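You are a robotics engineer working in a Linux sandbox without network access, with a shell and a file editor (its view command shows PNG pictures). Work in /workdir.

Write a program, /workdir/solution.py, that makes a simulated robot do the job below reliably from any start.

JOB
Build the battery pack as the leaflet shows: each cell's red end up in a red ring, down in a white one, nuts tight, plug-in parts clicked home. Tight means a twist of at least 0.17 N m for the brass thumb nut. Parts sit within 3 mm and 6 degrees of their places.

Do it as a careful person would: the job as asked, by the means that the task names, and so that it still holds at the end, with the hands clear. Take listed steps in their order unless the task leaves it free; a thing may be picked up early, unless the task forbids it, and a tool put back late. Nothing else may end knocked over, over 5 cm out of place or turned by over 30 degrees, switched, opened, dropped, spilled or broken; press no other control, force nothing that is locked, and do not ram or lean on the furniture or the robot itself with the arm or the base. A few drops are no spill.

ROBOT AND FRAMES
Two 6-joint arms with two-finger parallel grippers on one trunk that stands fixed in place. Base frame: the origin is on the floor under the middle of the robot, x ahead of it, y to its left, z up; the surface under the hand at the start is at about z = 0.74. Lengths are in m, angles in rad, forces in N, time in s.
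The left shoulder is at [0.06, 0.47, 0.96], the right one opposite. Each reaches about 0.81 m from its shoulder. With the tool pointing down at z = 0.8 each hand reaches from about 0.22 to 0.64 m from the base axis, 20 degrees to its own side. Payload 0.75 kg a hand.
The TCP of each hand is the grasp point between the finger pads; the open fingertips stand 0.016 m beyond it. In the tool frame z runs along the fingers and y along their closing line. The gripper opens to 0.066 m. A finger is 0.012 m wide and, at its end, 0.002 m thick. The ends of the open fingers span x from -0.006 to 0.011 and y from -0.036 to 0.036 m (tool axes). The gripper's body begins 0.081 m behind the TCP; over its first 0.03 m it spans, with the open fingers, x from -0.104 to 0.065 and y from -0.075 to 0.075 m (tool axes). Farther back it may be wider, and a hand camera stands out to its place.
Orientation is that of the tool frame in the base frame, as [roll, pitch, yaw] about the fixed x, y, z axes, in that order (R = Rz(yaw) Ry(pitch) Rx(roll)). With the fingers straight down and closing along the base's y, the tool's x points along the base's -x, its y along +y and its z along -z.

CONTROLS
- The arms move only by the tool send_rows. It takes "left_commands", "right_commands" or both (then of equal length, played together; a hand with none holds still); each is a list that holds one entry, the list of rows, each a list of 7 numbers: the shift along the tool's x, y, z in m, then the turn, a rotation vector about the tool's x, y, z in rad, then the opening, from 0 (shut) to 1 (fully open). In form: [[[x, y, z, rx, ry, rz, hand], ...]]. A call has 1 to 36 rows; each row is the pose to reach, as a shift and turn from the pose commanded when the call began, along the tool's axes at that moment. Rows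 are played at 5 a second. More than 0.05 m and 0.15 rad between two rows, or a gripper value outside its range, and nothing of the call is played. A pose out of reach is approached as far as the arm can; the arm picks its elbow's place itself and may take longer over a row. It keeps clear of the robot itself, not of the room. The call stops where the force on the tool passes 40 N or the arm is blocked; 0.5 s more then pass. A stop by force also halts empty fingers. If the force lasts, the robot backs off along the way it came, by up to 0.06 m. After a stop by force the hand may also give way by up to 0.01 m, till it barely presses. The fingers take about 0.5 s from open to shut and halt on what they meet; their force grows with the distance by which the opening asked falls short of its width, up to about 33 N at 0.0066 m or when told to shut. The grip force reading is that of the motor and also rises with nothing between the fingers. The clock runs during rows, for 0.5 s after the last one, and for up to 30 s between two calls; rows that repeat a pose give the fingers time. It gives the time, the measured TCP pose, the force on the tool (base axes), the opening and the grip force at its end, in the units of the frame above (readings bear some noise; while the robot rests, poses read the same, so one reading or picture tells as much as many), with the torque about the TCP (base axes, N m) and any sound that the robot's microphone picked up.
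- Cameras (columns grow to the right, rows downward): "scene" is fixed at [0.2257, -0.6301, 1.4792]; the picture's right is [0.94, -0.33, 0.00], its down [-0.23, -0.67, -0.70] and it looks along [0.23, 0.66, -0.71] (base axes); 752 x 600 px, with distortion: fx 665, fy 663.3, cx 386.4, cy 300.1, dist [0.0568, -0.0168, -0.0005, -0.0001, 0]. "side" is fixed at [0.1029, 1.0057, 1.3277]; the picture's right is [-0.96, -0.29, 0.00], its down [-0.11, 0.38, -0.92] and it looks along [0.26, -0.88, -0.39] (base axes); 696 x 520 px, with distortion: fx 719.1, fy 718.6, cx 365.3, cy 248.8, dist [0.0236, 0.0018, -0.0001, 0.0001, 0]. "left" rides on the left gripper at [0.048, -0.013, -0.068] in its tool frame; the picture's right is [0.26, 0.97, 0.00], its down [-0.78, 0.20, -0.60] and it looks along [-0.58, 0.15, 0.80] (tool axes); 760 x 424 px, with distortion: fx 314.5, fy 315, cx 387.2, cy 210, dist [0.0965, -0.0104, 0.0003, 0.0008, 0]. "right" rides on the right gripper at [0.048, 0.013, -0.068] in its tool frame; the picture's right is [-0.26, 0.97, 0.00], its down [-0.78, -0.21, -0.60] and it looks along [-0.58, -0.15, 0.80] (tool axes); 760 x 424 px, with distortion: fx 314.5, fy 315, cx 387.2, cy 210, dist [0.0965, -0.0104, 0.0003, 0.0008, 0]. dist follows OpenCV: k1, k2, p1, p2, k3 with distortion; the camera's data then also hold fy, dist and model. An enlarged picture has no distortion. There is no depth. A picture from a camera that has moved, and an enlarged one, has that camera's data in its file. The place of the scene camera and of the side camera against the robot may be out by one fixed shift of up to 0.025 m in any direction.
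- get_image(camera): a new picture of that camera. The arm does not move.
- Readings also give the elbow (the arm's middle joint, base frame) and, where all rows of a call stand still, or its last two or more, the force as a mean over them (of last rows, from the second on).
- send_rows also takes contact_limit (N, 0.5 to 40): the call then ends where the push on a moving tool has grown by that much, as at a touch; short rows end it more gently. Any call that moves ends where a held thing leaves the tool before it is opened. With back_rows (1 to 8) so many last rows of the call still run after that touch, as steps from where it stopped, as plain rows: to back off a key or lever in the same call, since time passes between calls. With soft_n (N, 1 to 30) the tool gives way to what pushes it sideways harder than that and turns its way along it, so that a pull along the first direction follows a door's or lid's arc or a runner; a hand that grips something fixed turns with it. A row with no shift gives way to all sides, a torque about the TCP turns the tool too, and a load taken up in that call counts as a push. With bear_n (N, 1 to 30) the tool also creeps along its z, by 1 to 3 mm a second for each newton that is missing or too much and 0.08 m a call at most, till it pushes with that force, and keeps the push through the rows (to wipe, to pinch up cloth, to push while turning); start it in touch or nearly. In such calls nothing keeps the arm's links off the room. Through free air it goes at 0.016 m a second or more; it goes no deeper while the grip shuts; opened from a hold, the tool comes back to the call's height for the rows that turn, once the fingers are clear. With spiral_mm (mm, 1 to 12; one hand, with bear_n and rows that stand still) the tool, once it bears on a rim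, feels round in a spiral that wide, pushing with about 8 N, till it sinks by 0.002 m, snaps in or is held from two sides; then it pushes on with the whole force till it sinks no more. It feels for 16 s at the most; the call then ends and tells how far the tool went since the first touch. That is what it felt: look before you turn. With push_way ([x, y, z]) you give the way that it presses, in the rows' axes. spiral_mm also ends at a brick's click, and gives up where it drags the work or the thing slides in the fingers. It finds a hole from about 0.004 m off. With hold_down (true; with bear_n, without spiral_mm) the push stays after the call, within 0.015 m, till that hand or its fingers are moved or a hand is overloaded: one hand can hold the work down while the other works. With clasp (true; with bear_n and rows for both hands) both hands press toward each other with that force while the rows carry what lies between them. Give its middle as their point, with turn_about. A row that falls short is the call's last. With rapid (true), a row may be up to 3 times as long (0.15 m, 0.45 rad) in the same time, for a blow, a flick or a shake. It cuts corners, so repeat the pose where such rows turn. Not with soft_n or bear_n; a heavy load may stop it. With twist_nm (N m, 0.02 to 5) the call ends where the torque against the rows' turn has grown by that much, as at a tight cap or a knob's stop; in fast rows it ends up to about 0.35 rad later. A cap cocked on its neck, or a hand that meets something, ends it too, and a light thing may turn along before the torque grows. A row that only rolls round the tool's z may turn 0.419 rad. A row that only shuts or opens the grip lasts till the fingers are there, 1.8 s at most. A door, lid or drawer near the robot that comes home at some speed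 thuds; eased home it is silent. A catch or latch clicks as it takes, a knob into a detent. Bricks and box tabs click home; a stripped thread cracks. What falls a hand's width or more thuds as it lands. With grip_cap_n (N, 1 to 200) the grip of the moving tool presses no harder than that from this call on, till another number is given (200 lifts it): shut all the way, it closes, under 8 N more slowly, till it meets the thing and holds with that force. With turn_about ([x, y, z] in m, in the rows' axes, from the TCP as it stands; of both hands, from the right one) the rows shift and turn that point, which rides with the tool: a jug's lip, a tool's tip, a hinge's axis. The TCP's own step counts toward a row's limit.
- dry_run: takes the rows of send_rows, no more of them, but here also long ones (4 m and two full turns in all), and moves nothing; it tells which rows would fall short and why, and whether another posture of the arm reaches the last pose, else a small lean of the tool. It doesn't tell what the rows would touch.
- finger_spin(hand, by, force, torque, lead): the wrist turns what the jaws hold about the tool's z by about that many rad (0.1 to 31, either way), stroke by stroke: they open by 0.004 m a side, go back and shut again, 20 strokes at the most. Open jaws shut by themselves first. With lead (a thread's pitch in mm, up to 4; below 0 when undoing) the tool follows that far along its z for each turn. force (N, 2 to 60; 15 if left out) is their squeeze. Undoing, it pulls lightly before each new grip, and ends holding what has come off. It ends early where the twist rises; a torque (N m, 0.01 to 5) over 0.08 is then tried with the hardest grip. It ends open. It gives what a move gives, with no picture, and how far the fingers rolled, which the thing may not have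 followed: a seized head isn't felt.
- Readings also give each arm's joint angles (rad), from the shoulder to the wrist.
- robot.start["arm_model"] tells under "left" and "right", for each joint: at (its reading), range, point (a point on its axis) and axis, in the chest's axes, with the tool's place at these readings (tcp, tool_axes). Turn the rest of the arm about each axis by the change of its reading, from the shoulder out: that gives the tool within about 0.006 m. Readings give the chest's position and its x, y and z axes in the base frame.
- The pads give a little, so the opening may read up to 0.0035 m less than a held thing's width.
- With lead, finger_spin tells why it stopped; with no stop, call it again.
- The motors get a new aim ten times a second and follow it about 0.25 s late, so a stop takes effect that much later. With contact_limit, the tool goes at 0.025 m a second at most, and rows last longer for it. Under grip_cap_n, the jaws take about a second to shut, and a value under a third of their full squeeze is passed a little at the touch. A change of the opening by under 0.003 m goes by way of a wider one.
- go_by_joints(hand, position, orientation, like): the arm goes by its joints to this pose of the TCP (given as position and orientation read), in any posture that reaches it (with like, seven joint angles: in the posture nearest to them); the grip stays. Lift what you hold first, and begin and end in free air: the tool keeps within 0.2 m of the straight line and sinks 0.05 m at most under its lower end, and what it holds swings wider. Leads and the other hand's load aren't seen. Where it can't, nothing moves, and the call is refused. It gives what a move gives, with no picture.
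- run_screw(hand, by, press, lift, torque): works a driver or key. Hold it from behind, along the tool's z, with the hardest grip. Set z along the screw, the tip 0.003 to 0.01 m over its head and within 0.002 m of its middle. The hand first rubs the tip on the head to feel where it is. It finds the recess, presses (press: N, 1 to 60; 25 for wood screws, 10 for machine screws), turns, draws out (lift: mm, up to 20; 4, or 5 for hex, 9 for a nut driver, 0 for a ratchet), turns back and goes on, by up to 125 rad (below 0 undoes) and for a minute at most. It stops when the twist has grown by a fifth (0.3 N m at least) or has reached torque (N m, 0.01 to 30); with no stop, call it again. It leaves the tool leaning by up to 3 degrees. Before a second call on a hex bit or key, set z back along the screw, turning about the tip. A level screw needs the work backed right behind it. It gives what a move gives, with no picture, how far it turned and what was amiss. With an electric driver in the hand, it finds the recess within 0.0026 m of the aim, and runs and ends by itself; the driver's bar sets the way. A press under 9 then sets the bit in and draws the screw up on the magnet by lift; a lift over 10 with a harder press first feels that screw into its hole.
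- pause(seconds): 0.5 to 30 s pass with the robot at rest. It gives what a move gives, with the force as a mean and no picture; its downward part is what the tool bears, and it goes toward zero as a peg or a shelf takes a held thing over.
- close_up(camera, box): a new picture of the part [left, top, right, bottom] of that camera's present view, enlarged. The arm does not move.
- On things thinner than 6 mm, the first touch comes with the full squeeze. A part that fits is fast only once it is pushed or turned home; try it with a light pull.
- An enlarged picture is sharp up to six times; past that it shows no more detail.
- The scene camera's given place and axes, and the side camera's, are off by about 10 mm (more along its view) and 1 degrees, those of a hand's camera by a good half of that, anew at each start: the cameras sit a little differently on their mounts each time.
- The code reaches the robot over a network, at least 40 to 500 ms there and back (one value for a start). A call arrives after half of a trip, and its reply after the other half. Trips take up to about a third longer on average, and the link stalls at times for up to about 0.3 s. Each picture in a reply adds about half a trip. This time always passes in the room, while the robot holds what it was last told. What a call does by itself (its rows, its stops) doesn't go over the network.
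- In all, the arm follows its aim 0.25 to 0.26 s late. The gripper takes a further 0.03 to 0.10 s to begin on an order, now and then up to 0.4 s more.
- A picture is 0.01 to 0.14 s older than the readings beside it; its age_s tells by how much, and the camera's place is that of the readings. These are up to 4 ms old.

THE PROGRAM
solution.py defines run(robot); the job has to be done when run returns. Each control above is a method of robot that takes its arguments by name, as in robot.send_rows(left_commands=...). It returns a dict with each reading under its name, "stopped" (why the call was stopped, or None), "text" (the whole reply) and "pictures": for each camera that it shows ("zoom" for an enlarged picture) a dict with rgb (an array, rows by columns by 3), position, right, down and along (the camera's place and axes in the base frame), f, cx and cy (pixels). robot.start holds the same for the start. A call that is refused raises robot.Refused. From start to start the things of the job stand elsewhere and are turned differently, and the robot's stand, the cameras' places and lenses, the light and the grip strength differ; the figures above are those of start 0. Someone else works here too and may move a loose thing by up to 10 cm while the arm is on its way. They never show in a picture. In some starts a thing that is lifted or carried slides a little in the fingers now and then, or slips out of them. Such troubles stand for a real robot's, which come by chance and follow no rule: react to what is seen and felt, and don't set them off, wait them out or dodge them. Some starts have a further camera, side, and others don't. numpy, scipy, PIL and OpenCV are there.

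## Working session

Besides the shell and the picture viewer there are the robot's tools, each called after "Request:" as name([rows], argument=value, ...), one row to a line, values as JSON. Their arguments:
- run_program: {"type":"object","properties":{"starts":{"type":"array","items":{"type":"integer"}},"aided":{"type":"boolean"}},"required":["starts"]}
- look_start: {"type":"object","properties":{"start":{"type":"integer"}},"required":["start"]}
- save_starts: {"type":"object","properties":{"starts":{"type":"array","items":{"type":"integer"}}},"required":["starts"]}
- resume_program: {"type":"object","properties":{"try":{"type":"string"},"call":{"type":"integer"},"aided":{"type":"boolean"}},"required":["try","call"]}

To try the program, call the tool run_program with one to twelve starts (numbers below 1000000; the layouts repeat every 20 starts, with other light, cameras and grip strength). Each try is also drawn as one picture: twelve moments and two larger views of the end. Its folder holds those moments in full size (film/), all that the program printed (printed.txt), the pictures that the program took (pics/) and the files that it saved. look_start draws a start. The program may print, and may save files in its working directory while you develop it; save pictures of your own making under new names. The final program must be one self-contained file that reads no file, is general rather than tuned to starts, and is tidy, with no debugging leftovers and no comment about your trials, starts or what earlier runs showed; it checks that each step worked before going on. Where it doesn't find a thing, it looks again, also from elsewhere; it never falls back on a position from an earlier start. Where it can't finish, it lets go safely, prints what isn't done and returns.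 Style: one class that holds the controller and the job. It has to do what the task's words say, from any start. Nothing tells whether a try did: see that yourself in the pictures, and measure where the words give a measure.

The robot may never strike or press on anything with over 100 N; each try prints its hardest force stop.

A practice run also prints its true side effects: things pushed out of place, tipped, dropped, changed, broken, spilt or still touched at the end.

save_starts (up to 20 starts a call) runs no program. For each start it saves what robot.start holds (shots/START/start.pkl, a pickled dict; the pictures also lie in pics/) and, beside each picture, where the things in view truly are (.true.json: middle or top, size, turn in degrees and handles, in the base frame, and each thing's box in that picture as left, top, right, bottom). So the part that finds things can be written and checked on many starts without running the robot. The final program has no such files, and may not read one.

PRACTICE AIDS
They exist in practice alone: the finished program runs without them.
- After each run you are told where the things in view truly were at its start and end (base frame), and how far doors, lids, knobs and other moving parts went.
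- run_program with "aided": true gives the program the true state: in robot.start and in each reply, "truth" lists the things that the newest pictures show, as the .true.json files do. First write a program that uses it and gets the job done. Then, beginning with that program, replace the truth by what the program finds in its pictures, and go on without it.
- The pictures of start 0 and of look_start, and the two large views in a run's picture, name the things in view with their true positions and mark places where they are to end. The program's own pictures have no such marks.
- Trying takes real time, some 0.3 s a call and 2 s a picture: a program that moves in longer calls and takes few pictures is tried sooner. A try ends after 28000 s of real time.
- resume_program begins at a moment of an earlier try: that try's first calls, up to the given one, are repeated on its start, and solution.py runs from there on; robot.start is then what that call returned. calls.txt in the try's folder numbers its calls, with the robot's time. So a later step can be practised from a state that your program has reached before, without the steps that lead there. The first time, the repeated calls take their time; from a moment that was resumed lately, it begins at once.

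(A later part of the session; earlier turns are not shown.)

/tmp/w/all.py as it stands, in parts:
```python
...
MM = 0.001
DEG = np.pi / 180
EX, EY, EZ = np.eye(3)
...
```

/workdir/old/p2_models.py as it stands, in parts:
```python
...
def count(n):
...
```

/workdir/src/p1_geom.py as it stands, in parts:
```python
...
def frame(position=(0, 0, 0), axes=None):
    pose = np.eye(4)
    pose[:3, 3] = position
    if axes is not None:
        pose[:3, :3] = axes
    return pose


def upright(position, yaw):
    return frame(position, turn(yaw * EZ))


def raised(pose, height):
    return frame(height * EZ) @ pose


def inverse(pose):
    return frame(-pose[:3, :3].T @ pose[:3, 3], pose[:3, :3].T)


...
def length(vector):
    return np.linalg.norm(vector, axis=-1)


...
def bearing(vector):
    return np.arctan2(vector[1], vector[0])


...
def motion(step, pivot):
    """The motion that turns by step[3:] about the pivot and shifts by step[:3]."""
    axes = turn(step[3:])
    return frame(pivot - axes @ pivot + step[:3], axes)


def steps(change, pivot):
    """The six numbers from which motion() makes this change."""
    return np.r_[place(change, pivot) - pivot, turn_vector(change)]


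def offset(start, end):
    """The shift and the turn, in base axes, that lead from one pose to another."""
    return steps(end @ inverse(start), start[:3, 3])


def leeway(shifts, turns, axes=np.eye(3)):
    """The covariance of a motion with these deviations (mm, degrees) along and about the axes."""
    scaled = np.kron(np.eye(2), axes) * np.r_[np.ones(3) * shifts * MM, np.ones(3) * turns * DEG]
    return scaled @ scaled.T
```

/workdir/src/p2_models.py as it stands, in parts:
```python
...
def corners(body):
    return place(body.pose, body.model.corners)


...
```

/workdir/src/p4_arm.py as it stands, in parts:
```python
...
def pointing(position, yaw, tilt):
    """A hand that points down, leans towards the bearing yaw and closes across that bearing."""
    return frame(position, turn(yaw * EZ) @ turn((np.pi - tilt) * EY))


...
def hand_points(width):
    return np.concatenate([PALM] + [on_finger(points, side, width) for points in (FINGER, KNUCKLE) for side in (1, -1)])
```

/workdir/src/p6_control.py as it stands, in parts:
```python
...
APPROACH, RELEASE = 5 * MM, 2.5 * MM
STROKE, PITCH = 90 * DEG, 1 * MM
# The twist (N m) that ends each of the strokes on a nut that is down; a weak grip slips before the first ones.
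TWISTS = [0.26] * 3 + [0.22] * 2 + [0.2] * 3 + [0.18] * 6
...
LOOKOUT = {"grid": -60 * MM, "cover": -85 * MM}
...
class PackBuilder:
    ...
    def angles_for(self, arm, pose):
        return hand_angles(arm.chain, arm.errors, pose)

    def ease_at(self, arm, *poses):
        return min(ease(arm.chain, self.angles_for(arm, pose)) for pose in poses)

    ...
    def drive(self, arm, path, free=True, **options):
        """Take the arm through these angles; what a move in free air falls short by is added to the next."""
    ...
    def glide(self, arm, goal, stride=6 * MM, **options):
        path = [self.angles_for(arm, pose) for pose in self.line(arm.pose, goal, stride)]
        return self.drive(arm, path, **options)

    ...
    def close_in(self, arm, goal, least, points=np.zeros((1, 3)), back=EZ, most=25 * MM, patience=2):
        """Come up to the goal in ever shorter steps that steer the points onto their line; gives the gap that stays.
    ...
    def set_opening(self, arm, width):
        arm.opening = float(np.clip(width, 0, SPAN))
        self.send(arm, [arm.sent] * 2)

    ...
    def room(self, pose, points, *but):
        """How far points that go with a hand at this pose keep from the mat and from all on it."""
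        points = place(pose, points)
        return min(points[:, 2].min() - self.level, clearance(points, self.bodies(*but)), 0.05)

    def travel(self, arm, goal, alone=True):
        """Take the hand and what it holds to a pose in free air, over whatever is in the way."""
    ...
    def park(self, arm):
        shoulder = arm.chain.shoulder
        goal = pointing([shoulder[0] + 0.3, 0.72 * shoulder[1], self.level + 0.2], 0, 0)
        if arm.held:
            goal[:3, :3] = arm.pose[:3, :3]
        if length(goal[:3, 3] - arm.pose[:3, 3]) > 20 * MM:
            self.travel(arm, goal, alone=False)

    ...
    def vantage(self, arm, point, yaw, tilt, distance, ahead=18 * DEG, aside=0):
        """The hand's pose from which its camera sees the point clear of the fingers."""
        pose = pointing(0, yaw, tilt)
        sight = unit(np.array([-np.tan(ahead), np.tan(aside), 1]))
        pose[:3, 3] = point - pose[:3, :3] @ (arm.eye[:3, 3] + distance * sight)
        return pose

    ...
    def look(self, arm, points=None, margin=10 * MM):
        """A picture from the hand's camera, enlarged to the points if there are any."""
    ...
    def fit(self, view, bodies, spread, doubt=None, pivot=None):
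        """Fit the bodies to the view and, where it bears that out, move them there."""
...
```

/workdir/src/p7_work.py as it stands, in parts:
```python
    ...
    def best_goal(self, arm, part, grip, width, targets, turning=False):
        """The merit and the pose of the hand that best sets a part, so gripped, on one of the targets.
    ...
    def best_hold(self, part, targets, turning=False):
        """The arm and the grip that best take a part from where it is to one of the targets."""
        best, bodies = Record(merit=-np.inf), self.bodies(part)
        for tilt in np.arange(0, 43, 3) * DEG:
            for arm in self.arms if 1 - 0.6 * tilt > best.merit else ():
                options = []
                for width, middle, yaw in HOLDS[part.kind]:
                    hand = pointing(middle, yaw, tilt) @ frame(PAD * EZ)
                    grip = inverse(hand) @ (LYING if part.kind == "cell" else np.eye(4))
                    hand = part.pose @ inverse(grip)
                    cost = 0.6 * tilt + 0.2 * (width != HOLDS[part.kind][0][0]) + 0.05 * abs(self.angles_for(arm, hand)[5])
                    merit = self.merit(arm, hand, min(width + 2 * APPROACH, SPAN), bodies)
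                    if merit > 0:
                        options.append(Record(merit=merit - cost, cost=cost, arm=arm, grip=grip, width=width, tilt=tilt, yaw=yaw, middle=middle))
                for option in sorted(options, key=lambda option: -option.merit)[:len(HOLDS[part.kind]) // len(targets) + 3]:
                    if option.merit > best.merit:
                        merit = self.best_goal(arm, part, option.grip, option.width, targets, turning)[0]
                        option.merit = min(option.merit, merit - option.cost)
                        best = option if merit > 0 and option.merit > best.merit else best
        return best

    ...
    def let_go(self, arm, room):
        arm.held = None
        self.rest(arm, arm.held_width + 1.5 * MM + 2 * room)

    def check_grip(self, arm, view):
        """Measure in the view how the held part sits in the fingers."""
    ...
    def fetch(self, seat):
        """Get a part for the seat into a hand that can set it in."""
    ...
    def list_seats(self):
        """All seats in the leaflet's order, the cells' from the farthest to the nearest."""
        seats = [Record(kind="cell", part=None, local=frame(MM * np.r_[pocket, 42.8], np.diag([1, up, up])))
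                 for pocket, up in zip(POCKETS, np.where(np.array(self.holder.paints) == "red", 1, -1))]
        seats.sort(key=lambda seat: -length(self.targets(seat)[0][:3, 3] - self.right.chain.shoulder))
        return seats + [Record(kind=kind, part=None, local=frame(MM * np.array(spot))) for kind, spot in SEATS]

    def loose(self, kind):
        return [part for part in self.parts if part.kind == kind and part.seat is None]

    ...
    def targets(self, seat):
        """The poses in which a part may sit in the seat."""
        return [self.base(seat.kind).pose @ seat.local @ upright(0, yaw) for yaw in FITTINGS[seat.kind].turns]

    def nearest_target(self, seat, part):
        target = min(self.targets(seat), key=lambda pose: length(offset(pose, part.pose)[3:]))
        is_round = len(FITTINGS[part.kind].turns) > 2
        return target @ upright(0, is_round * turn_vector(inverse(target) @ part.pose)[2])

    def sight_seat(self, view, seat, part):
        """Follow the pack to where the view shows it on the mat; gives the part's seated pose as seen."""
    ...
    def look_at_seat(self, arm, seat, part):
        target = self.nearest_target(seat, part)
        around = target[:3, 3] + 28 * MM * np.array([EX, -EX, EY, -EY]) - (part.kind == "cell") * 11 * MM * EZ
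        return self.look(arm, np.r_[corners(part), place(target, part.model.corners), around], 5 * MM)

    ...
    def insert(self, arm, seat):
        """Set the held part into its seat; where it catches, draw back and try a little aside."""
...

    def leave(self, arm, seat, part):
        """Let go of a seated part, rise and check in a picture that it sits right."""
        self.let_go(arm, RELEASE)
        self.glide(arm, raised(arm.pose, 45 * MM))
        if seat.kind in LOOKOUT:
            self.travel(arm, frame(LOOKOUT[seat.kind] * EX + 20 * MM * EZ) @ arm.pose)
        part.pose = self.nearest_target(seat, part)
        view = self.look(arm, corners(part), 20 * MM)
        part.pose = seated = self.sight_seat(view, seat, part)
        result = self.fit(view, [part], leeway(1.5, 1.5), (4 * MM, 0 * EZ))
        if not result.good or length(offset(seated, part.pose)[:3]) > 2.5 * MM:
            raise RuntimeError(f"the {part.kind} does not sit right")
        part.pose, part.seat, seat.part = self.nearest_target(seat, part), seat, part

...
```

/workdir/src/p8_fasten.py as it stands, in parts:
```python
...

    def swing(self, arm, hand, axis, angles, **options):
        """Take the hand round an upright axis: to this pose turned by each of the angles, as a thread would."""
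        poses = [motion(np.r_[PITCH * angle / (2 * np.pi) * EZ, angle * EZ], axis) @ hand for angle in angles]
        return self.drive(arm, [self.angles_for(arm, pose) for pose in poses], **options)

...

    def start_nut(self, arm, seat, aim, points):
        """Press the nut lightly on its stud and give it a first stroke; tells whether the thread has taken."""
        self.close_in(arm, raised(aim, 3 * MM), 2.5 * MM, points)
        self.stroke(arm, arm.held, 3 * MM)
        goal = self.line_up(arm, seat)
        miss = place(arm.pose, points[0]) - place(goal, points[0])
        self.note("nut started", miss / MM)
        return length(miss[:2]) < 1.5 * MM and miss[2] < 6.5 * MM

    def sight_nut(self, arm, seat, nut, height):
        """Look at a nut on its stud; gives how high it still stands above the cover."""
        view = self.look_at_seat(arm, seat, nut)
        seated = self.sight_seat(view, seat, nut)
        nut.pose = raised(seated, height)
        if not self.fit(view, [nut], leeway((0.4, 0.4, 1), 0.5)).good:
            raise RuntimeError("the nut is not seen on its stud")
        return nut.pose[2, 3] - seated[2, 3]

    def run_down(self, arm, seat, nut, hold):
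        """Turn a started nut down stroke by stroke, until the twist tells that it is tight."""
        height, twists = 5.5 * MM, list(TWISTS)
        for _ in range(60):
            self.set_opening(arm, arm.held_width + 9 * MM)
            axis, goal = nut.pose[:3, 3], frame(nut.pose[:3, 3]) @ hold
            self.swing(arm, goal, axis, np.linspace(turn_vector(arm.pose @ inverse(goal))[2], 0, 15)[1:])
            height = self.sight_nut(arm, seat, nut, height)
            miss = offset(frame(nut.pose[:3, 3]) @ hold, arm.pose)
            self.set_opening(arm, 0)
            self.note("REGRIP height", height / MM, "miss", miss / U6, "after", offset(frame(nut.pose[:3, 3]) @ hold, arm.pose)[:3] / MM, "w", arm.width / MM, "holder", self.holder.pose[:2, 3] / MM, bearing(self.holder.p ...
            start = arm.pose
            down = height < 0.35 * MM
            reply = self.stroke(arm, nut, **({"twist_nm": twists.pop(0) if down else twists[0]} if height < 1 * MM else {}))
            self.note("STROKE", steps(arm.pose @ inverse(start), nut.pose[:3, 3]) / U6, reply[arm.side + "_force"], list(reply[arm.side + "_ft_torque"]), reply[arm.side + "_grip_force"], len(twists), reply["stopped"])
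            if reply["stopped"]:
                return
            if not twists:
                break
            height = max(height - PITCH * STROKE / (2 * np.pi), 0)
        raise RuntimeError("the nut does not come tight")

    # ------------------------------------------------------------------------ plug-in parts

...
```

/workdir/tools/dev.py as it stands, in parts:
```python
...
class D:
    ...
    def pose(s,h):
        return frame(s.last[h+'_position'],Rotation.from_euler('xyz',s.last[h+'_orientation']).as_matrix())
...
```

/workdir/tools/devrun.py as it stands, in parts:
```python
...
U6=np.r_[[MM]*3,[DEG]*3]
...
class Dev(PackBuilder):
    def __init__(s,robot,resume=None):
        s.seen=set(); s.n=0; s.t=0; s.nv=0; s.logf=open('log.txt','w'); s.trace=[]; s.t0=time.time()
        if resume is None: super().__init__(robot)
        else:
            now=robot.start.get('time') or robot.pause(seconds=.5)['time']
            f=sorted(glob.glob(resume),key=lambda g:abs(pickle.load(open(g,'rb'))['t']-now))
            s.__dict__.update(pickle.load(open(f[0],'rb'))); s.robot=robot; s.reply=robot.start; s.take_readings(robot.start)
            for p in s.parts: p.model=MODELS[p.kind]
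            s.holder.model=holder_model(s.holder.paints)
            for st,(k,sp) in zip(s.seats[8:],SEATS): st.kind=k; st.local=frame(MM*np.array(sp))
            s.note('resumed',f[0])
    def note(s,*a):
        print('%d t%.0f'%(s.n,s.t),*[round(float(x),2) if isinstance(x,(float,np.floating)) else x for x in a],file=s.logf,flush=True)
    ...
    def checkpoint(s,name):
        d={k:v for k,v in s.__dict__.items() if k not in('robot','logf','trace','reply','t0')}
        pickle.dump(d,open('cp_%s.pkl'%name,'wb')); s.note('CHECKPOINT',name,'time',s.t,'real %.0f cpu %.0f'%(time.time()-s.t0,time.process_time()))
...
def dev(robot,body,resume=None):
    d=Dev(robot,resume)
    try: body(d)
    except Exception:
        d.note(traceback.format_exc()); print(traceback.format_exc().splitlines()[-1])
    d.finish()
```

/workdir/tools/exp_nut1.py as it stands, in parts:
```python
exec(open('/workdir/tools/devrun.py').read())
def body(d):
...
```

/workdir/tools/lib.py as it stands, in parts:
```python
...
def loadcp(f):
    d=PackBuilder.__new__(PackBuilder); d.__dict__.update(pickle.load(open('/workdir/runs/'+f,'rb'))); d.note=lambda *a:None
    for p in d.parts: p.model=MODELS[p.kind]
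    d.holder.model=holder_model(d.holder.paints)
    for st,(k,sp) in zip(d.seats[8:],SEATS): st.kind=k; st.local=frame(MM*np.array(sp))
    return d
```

```bash
cd /workdir; python3 - <<'E'
def sub(f,a,b):
    s=open(f).read(); assert s.count(a)==1,(f,a,s.count(a)); open(f,'w').write(s.replace(a,b))
s=open('src/p8_fasten.py').read(); i=s.index('    def run_down('); j=s.index('    # ------------------------------------------------------------------------ plug-in')
s=s[:i]+'''    def tighten(self, seat):
        """Turn a started nut down stroke by stroke, until the twist tells that it is tight."""
        nut, twists = seat.part, list(TWISTS)
        hold = self.best_hold(nut, self.targets(seat), turning=True)
        if hold.merit == -np.inf:
            raise RuntimeError("the nut is out of reach")
        arm, opening = hold.arm, hold.width + 7.5 * MM
        start = self.best_goal(arm, nut, hold.grip, hold.width, self.targets(seat), turning=True)[1]
        start = frame(-(start @ hold.grip)[:3, 3]) @ start
        self.note("tighten", arm.side, hold.merit, hold.tilt / DEG, bearing(start[:3, 1]) / DEG - 90)
        arm.opening = opening
        self.travel(arm, upright(nut.pose[:3, 3] + 35 * MM * EZ, -STROKE) @ start)
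        self.sight_nut(arm, seat)
        self.close_in(arm, upright(nut.pose[:3, 3], -STROKE) @ start, 6 * MM)
        for _ in range(60):
            self.swing(arm, frame(nut.pose[:3, 3]) @ start, nut, np.linspace(-STROKE, 0, 15)[1:])
            self.sight_nut(arm, seat)
            miss = (inverse(arm.pose) @ frame(nut.pose[:3, 3]) @ start)[:3, 3]
            self.note("REGRIP height", seat.height / MM, "miss", miss / MM, "holder", self.holder.pose[:2, 3] / MM, bearing(self.holder.pose[:3, 0]) / DEG, "sag", arm.sag * 1e3)
            if length(miss / (2.5, 1.8, 2.5)) > 1 * MM:
                self.swing(arm, frame(nut.pose[:3, 3]) @ start, nut, np.linspace(0, -STROKE, 15)[1:], free=False)
                continue
            self.set_opening(arm, 0)
            if abs(arm.width - hold.width) > 3.5 * MM:
                raise RuntimeError("the fingers missed the nut")
            limit = {"twist_nm": twists.pop(0) if seat.height < NUT_DOWN else twists[0]} if seat.height < 1 * MM else {}
            before = arm.pose
            reply = self.stroke(arm, nut, **limit)
            self.note("STROKE", steps(arm.pose @ inverse(before), nut.pose[:3, 3]) / U6, reply[arm.side + "_force"], list(reply[arm.side + "_ft_torque"]), reply[arm.side + "_grip_force"], limit, reply["stopped"])
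            self.set_opening(arm, opening)
            if reply["stopped"] or not twists:
                break
            seat.height = max(seat.height - PITCH * STROKE / (2 * np.pi), 0)
        self.sight_nut(arm, seat)
        self.note("END height", seat.height / MM)
        self.glide(arm, raised(arm.pose, 45 * MM))
        if not arm.adrift or seat.height > NUT_DOWN:
            raise RuntimeError("the nut is not tight")

'''+s[j:]
i=s.index('    def swing('); j=s.index('    def start_nut(')
s=s[:i]+'''    def swing(self, arm, hand, nut, angles, **options):
        """Take the hand round the nut's axis: to this pose turned by each of the angles, as the thread leads."""
        poses = [motion(np.r_[PITCH * angle / (2 * np.pi) * EZ, angle * EZ], nut.pose[:3, 3]) @ hand for angle in angles]
        return self.drive(arm, [self.angles_for(arm, pose) for pose in poses], **options)

    def stroke(self, arm, nut, push=0, **options):
        """Turn the gripped nut clockwise."""
        return self.swing(arm, raised(arm.pose, -push), nut, np.linspace(0, -STROKE, 15)[1:], free=False, **options)

'''+s[j:]
i=s.index('    def sight_nut('); j=s.index('    def tighten(')
s=s[:i]+'''    def sight_nut(self, arm, seat):
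        """Look at a nut on its stud and measure how high it still stands above the cover."""
        nut = seat.part
        view = self.look_at_seat(arm, seat, nut)
        seated = self.sight_seat(view, seat, nut)
        nut.pose = raised(seated, seat.height)
        if not self.fit(view, [nut], leeway((0.4, 0.4, 1), 0.5)).good:
            raise RuntimeError("the nut is not seen on its stud")
        seat.height = nut.pose[2, 3] - seated[2, 3]

'''+s[j:]
s=s.replace('''        self.note("nut started", miss / MM)
''','''        self.note("nut started", miss / MM)
        seat.height = miss[2]
''')
open('src/p8_fasten.py','w').write(s)
sub('src/p6_control.py','STROKE, PITCH = 90 * DEG, 1 * MM','STROKE, PITCH, NUT_DOWN = 90 * DEG, 1 * MM, 0.4 * MM')
f='src/p7_work.py'
s=open(f).read(); i=s.index('    def leave(')
s=s[:i]+'''    def leave(self, arm, seat):
        """Let go of a seated part, rise and check in a picture that it sits right."""
        part = arm.held
        self.let_go(arm, RELEASE)
        self.glide(arm, raised(arm.pose, 45 * MM))
        if seat.kind in LOOKOUT:
            self.travel(arm, frame(LOOKOUT[seat.kind] * EX + 20 * MM * EZ) @ arm.pose)
        part.pose = self.nearest_target(seat, part)
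        view = self.look(arm, corners(part), 20 * MM)
        part.pose = seated = raised(self.sight_seat(view, seat, part), seat.height)
        result = self.fit(view, [part], leeway(1.5, 1.5), (4 * MM, 0 * EZ))
        if not result.good or length(offset(seated, part.pose)[:3]) > 2.5 * MM:
            raise RuntimeError(f"the {part.kind} does not sit right")
        part.pose, part.seat, seat.part = raised(self.nearest_target(seat, part), seat.height), seat, part

    def fill(self, seat):
        self.note("SEAT", seat.kind, seat.local[:3, 3] / MM, seat.local[2, 2])
        if seat.part is None:
            arm = self.fetch(seat)
            self.insert(arm, seat)
            self.leave(arm, seat)
        if seat.kind == "nut":
            self.tighten(seat)

'''
s=s.replace('np.arange(0, 43, 3) * DEG','np.arange(0, 49, 3) * DEG')
s=s.replace('Record(kind="cell", part=None, local','Record(kind="cell", part=None, height=0, local').replace('Record(kind=kind, part=None, local','Record(kind=kind, part=None, height=0, local')
open(f,'w').write(s)
s=open('tools/devrun.py').read()
s=s.replace("st.local=frame(MM*np.array(sp))\n","st.local=frame(MM*np.array(sp))\n            for st in s.seats: st.height=getattr(st,'height',0)\n"); open('tools/devrun.py','w').write(s)
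E
cat > solution.py <<'E'
exec(open('/workdir/tools/devrun.py').read())
def show(d,arm,part):
    "let the left camera see the held part from the side"
    d.travel(arm,frame(np.array([.42,-.1,d.level+.2])-arm.pose[:3,3])@arm.pose)
    c=part.pose[:3,3]
    for yaw,tilt in ((-75,100),(-45,95)):
        goal=d.vantage(d.left,c,yaw*DEG,(tilt-10)*DEG,.17)
        goal=d.vantage(d.left,c,yaw*DEG,tilt*DEG,.19)
        d.note('show ease',d.ease_at(d.left,goal),goal[:3,3])
        if d.ease_at(d.left,goal)>.05:
            d.travel(d.left,goal,alone=False); d.look(d.left,corners(part),12*MM)
    d.park(d.left)
def body(d):
    seat=d.seats[12]; arm=d.left; nut=max(d.loose('nut'),key=lambda p:p.pose[2,3])
    seat.part=nut; nut.seat=seat; seat.height=0.2*MM
    d.set_opening(arm,32*MM); d.glide(arm,raised(arm.pose,45*MM))
    d.fill(seat); d.checkpoint('seat12')
    d.fill(d.seats[13]); d.checkpoint('seat13')
    seat=d.seats[14]; arm=d.fetch(seat); d.checkpoint('board'); d.check_grip(arm,d.look(arm,corners(arm.held))); show(d,arm,arm.held)
def run(robot): dev(robot,body,'/workdir/v/cpx_656.pkl')
E
python3 - <<'E'
exec(open('/workdir/tools/lib.py').read())
d=loadcp('024_start4/cp_end.pkl')
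c=np.array([.42,-.1,d.level+.2])
for yaw in (-90,-75,-60,-45):
  for tilt in (80,90,100,110,120):
    g=d.vantage(d.left,c,yaw*DEG,tilt*DEG,.19); cam=g@d.left.eye
    print(yaw,tilt,round(d.ease_at(d.left,g),2),g[:3,3],cam[:3,3]-c,round(d.room(g,hand_points(.03)),3))
E
```

```text
-90 80 0.08 [0.43 0.   0.95] [ 0.    0.19 -0.03] 0.05
-90 90 -0.12 [0.43 0.   0.93] [ 0.    0.18 -0.06] 0.05
-90 100 -0.26 [ 0.43 -0.    0.91] [ 0.    0.17 -0.09] 0.031
-90 110 -0.38 [ 0.43 -0.01  0.9 ] [ 0.    0.15 -0.12] 0.011
-90 120 -0.5 [ 0.43 -0.02  0.88] [ 0.    0.13 -0.14] -0.003
-75 80 -0.39 [0.4  0.   0.95] [-0.05  0.18 -0.03] 0.05
-75 90 -0.57 [ 0.4  -0.    0.93] [-0.05  0.17 -0.06] 0.05
-75 100 -0.66 [ 0.41 -0.    0.91] [-0.04  0.16 -0.09] 0.05
-75 110 -0.73 [ 0.41 -0.01  0.9 ] [-0.04  0.14 -0.12] 0.035
-75 120 -0.8 [ 0.41 -0.02  0.88] [-0.03  0.12 -0.14] 0.019
-60 80 -1.08 [ 0.38 -0.01  0.95] [-0.09  0.16 -0.03] 0.05
-60 90 -1.12 [ 0.38 -0.01  0.93] [-0.09  0.16 -0.06] 0.05
-60 100 -1.13 [ 0.38 -0.01  0.91] [-0.08  0.15 -0.09] 0.05
-60 110 -1.15 [ 0.39 -0.02  0.9 ] [-0.07  0.13 -0.12] 0.05
-60 120 -1.16 [ 0.39 -0.03  0.88] [-0.06  0.11 -0.14] 0.019
-45 80 -0.67 [ 0.36 -0.02  0.95] [-0.13  0.13 -0.03] 0.05
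-45 90 -0.79 [ 0.36 -0.02  0.93] [-0.13  0.13 -0.06] 0.05
-45 100 -0.86 [ 0.36 -0.02  0.91] [-0.12  0.12 -0.09] 0.05
-45 110 -0.9 [ 0.36 -0.03  0.9 ] [-0.11  0.11 -0.12] 0.05
-45 120 -0.95 [ 0.37 -0.04  0.88] [-0.09  0.09 -0.14] 0.019
```

```bash
cd /workdir; python3 - <<'E'
s=open('solution.py').read(); i=s.index('def show'); j=s.index('def body')
s=s[:i]+'''def show(d,arm,part):
    "let the left camera see the held part from the side"
    c=np.array([.42,-.1,d.level+.2]); first=True
    for yaw,tilt in ((90,35),(45,35),(0,20),(130,40),(90,55)):
        goal=pointing(c,yaw*DEG,tilt*DEG); d.note('show',yaw,tilt,d.ease_at(arm,goal))
        if d.ease_at(arm,goal)<.1: continue
        d.travel(arm,goal,alone=first)
        if first: d.travel(d.left,d.vantage(d.left,c,-96*DEG,76*DEG,.21),alone=False); first=False
        d.look(d.left,corners(part),15*MM)
    d.park(d.left)
'''+s[j:]
open('solution.py','w').write(s)
E
python3 - <<'E'
exec(open('/workdir/tools/lib.py').read())
d=loadcp('024_start4/cp_end.pkl')
c=np.array([.42,-.1,d.level+.2]); g=d.vantage(d.left,c,-96*DEG,76*DEG,.21); print(d.ease_at(d.left,g),g[:3,3])
for yaw,tilt in ((90,35),(45,35),(0,20),(130,40),(90,55)): print(d.ease_at(d.right,pointing(c,yaw*DEG,tilt*DEG)))
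E
```

```text
0.3158774927909491 [0.44 0.02 0.95]
0.5891060944891402
0.19683074974910975
0.8000428622815051
0.5895401165447367
0.5246552730146977
```

Request:
resume_program(try="021_start4", call=656)

```text
start 4: the program ran to its end; ended at 2110 s after 384 calls; force stops 0; side effects: none; picture: runs/025_start4/film.png
truly, at the start (base frame, m): teal lithium cell middle [0.375, 0.245, 0.757], turned 90.0 degrees; teal lithium cell middle [0.375, 0.195, 0.757], turned 90.0 degrees; teal lithium cell middle [0.375, 0.145, 0.757], turned 90.0 degrees; teal lithium cell middle [0.375, 0.095, 0.757], turned 90.0 degrees; teal lithium cell middle [0.475, 0.245, 0.757], turned 90.0 degrees; teal lithium cell middle [0.475, 0.195, 0.757], turned 90.0 degrees; teal lithium cell middle [0.475, 0.145, 0.757], turned 90.0 degrees; teal lithium cell middle [0.475, 0.095, 0.757], turned 90.0 degrees; cell spacer grid middle [0.365, -0.272, 0.769], turned -90.0 degrees; copper contact plate middle [0.585, 0.225, 0.756], turned -90.0 degrees; copper contact plate middle [0.585, 0.14, 0.756], turned -90.0 degrees; battery pack cover middle [0.46, -0.272, 0.767], turned -90.0 degrees; brass thumb nut middle [0.555, 0.078, 0.754], turned 90.0 degrees; brass thumb nut middle [0.61, 0.078, 0.754], turned 90.0 degrees; green temperature probe middle [0.57, -0.262, 0.772], turned -90.0 degrees; blue blade fuse middle [0.57, -0.21, 0.761], turned -90.0 degrees
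truly, at the end (base frame, m): teal lithium cell middle [0.483, -0.067, 0.791], turned 128.0 degrees; teal lithium cell middle [0.487, -0.034, 0.79], turned 143.0 degrees; teal lithium cell middle [0.489, -0.008, 0.791], turned -49.0 degrees; teal lithium cell middle [0.523, -0.011, 0.791], turned 145.0 degrees; teal lithium cell middle [0.481, -0.093, 0.79], turned 173.0 degrees; cell spacer grid middle [0.502, -0.052, 0.821], turned 85.0 degrees; copper contact plate middle [0.499, -0.082, 0.831], turned 85.0 degrees; copper contact plate middle [0.505, -0.023, 0.831], turned -95.0 degrees; battery pack cover middle [0.502, -0.053, 0.846], turned -95.0 degrees; brass thumb nut middle [0.509, 0.019, 0.853], turned 39.0 degrees; brass thumb nut middle [0.495, -0.124, 0.852], turned -52.0 degrees; green temperature probe middle [0.57, -0.262, 0.772], turned -90.0 degrees; blue blade fuse middle [0.57, -0.21, 0.761], turned -90.0 degrees; red protection module middle [0.57, -0.33, 0.76], turned -90.0 degrees; battery pack base middle [0.502, -0.052, 0.801], turned -95.0 degrees; battery pack project board middle [0.48, -0.049, 0.757], turned -90.0 degrees
RuntimeError: the nut is not tight
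```

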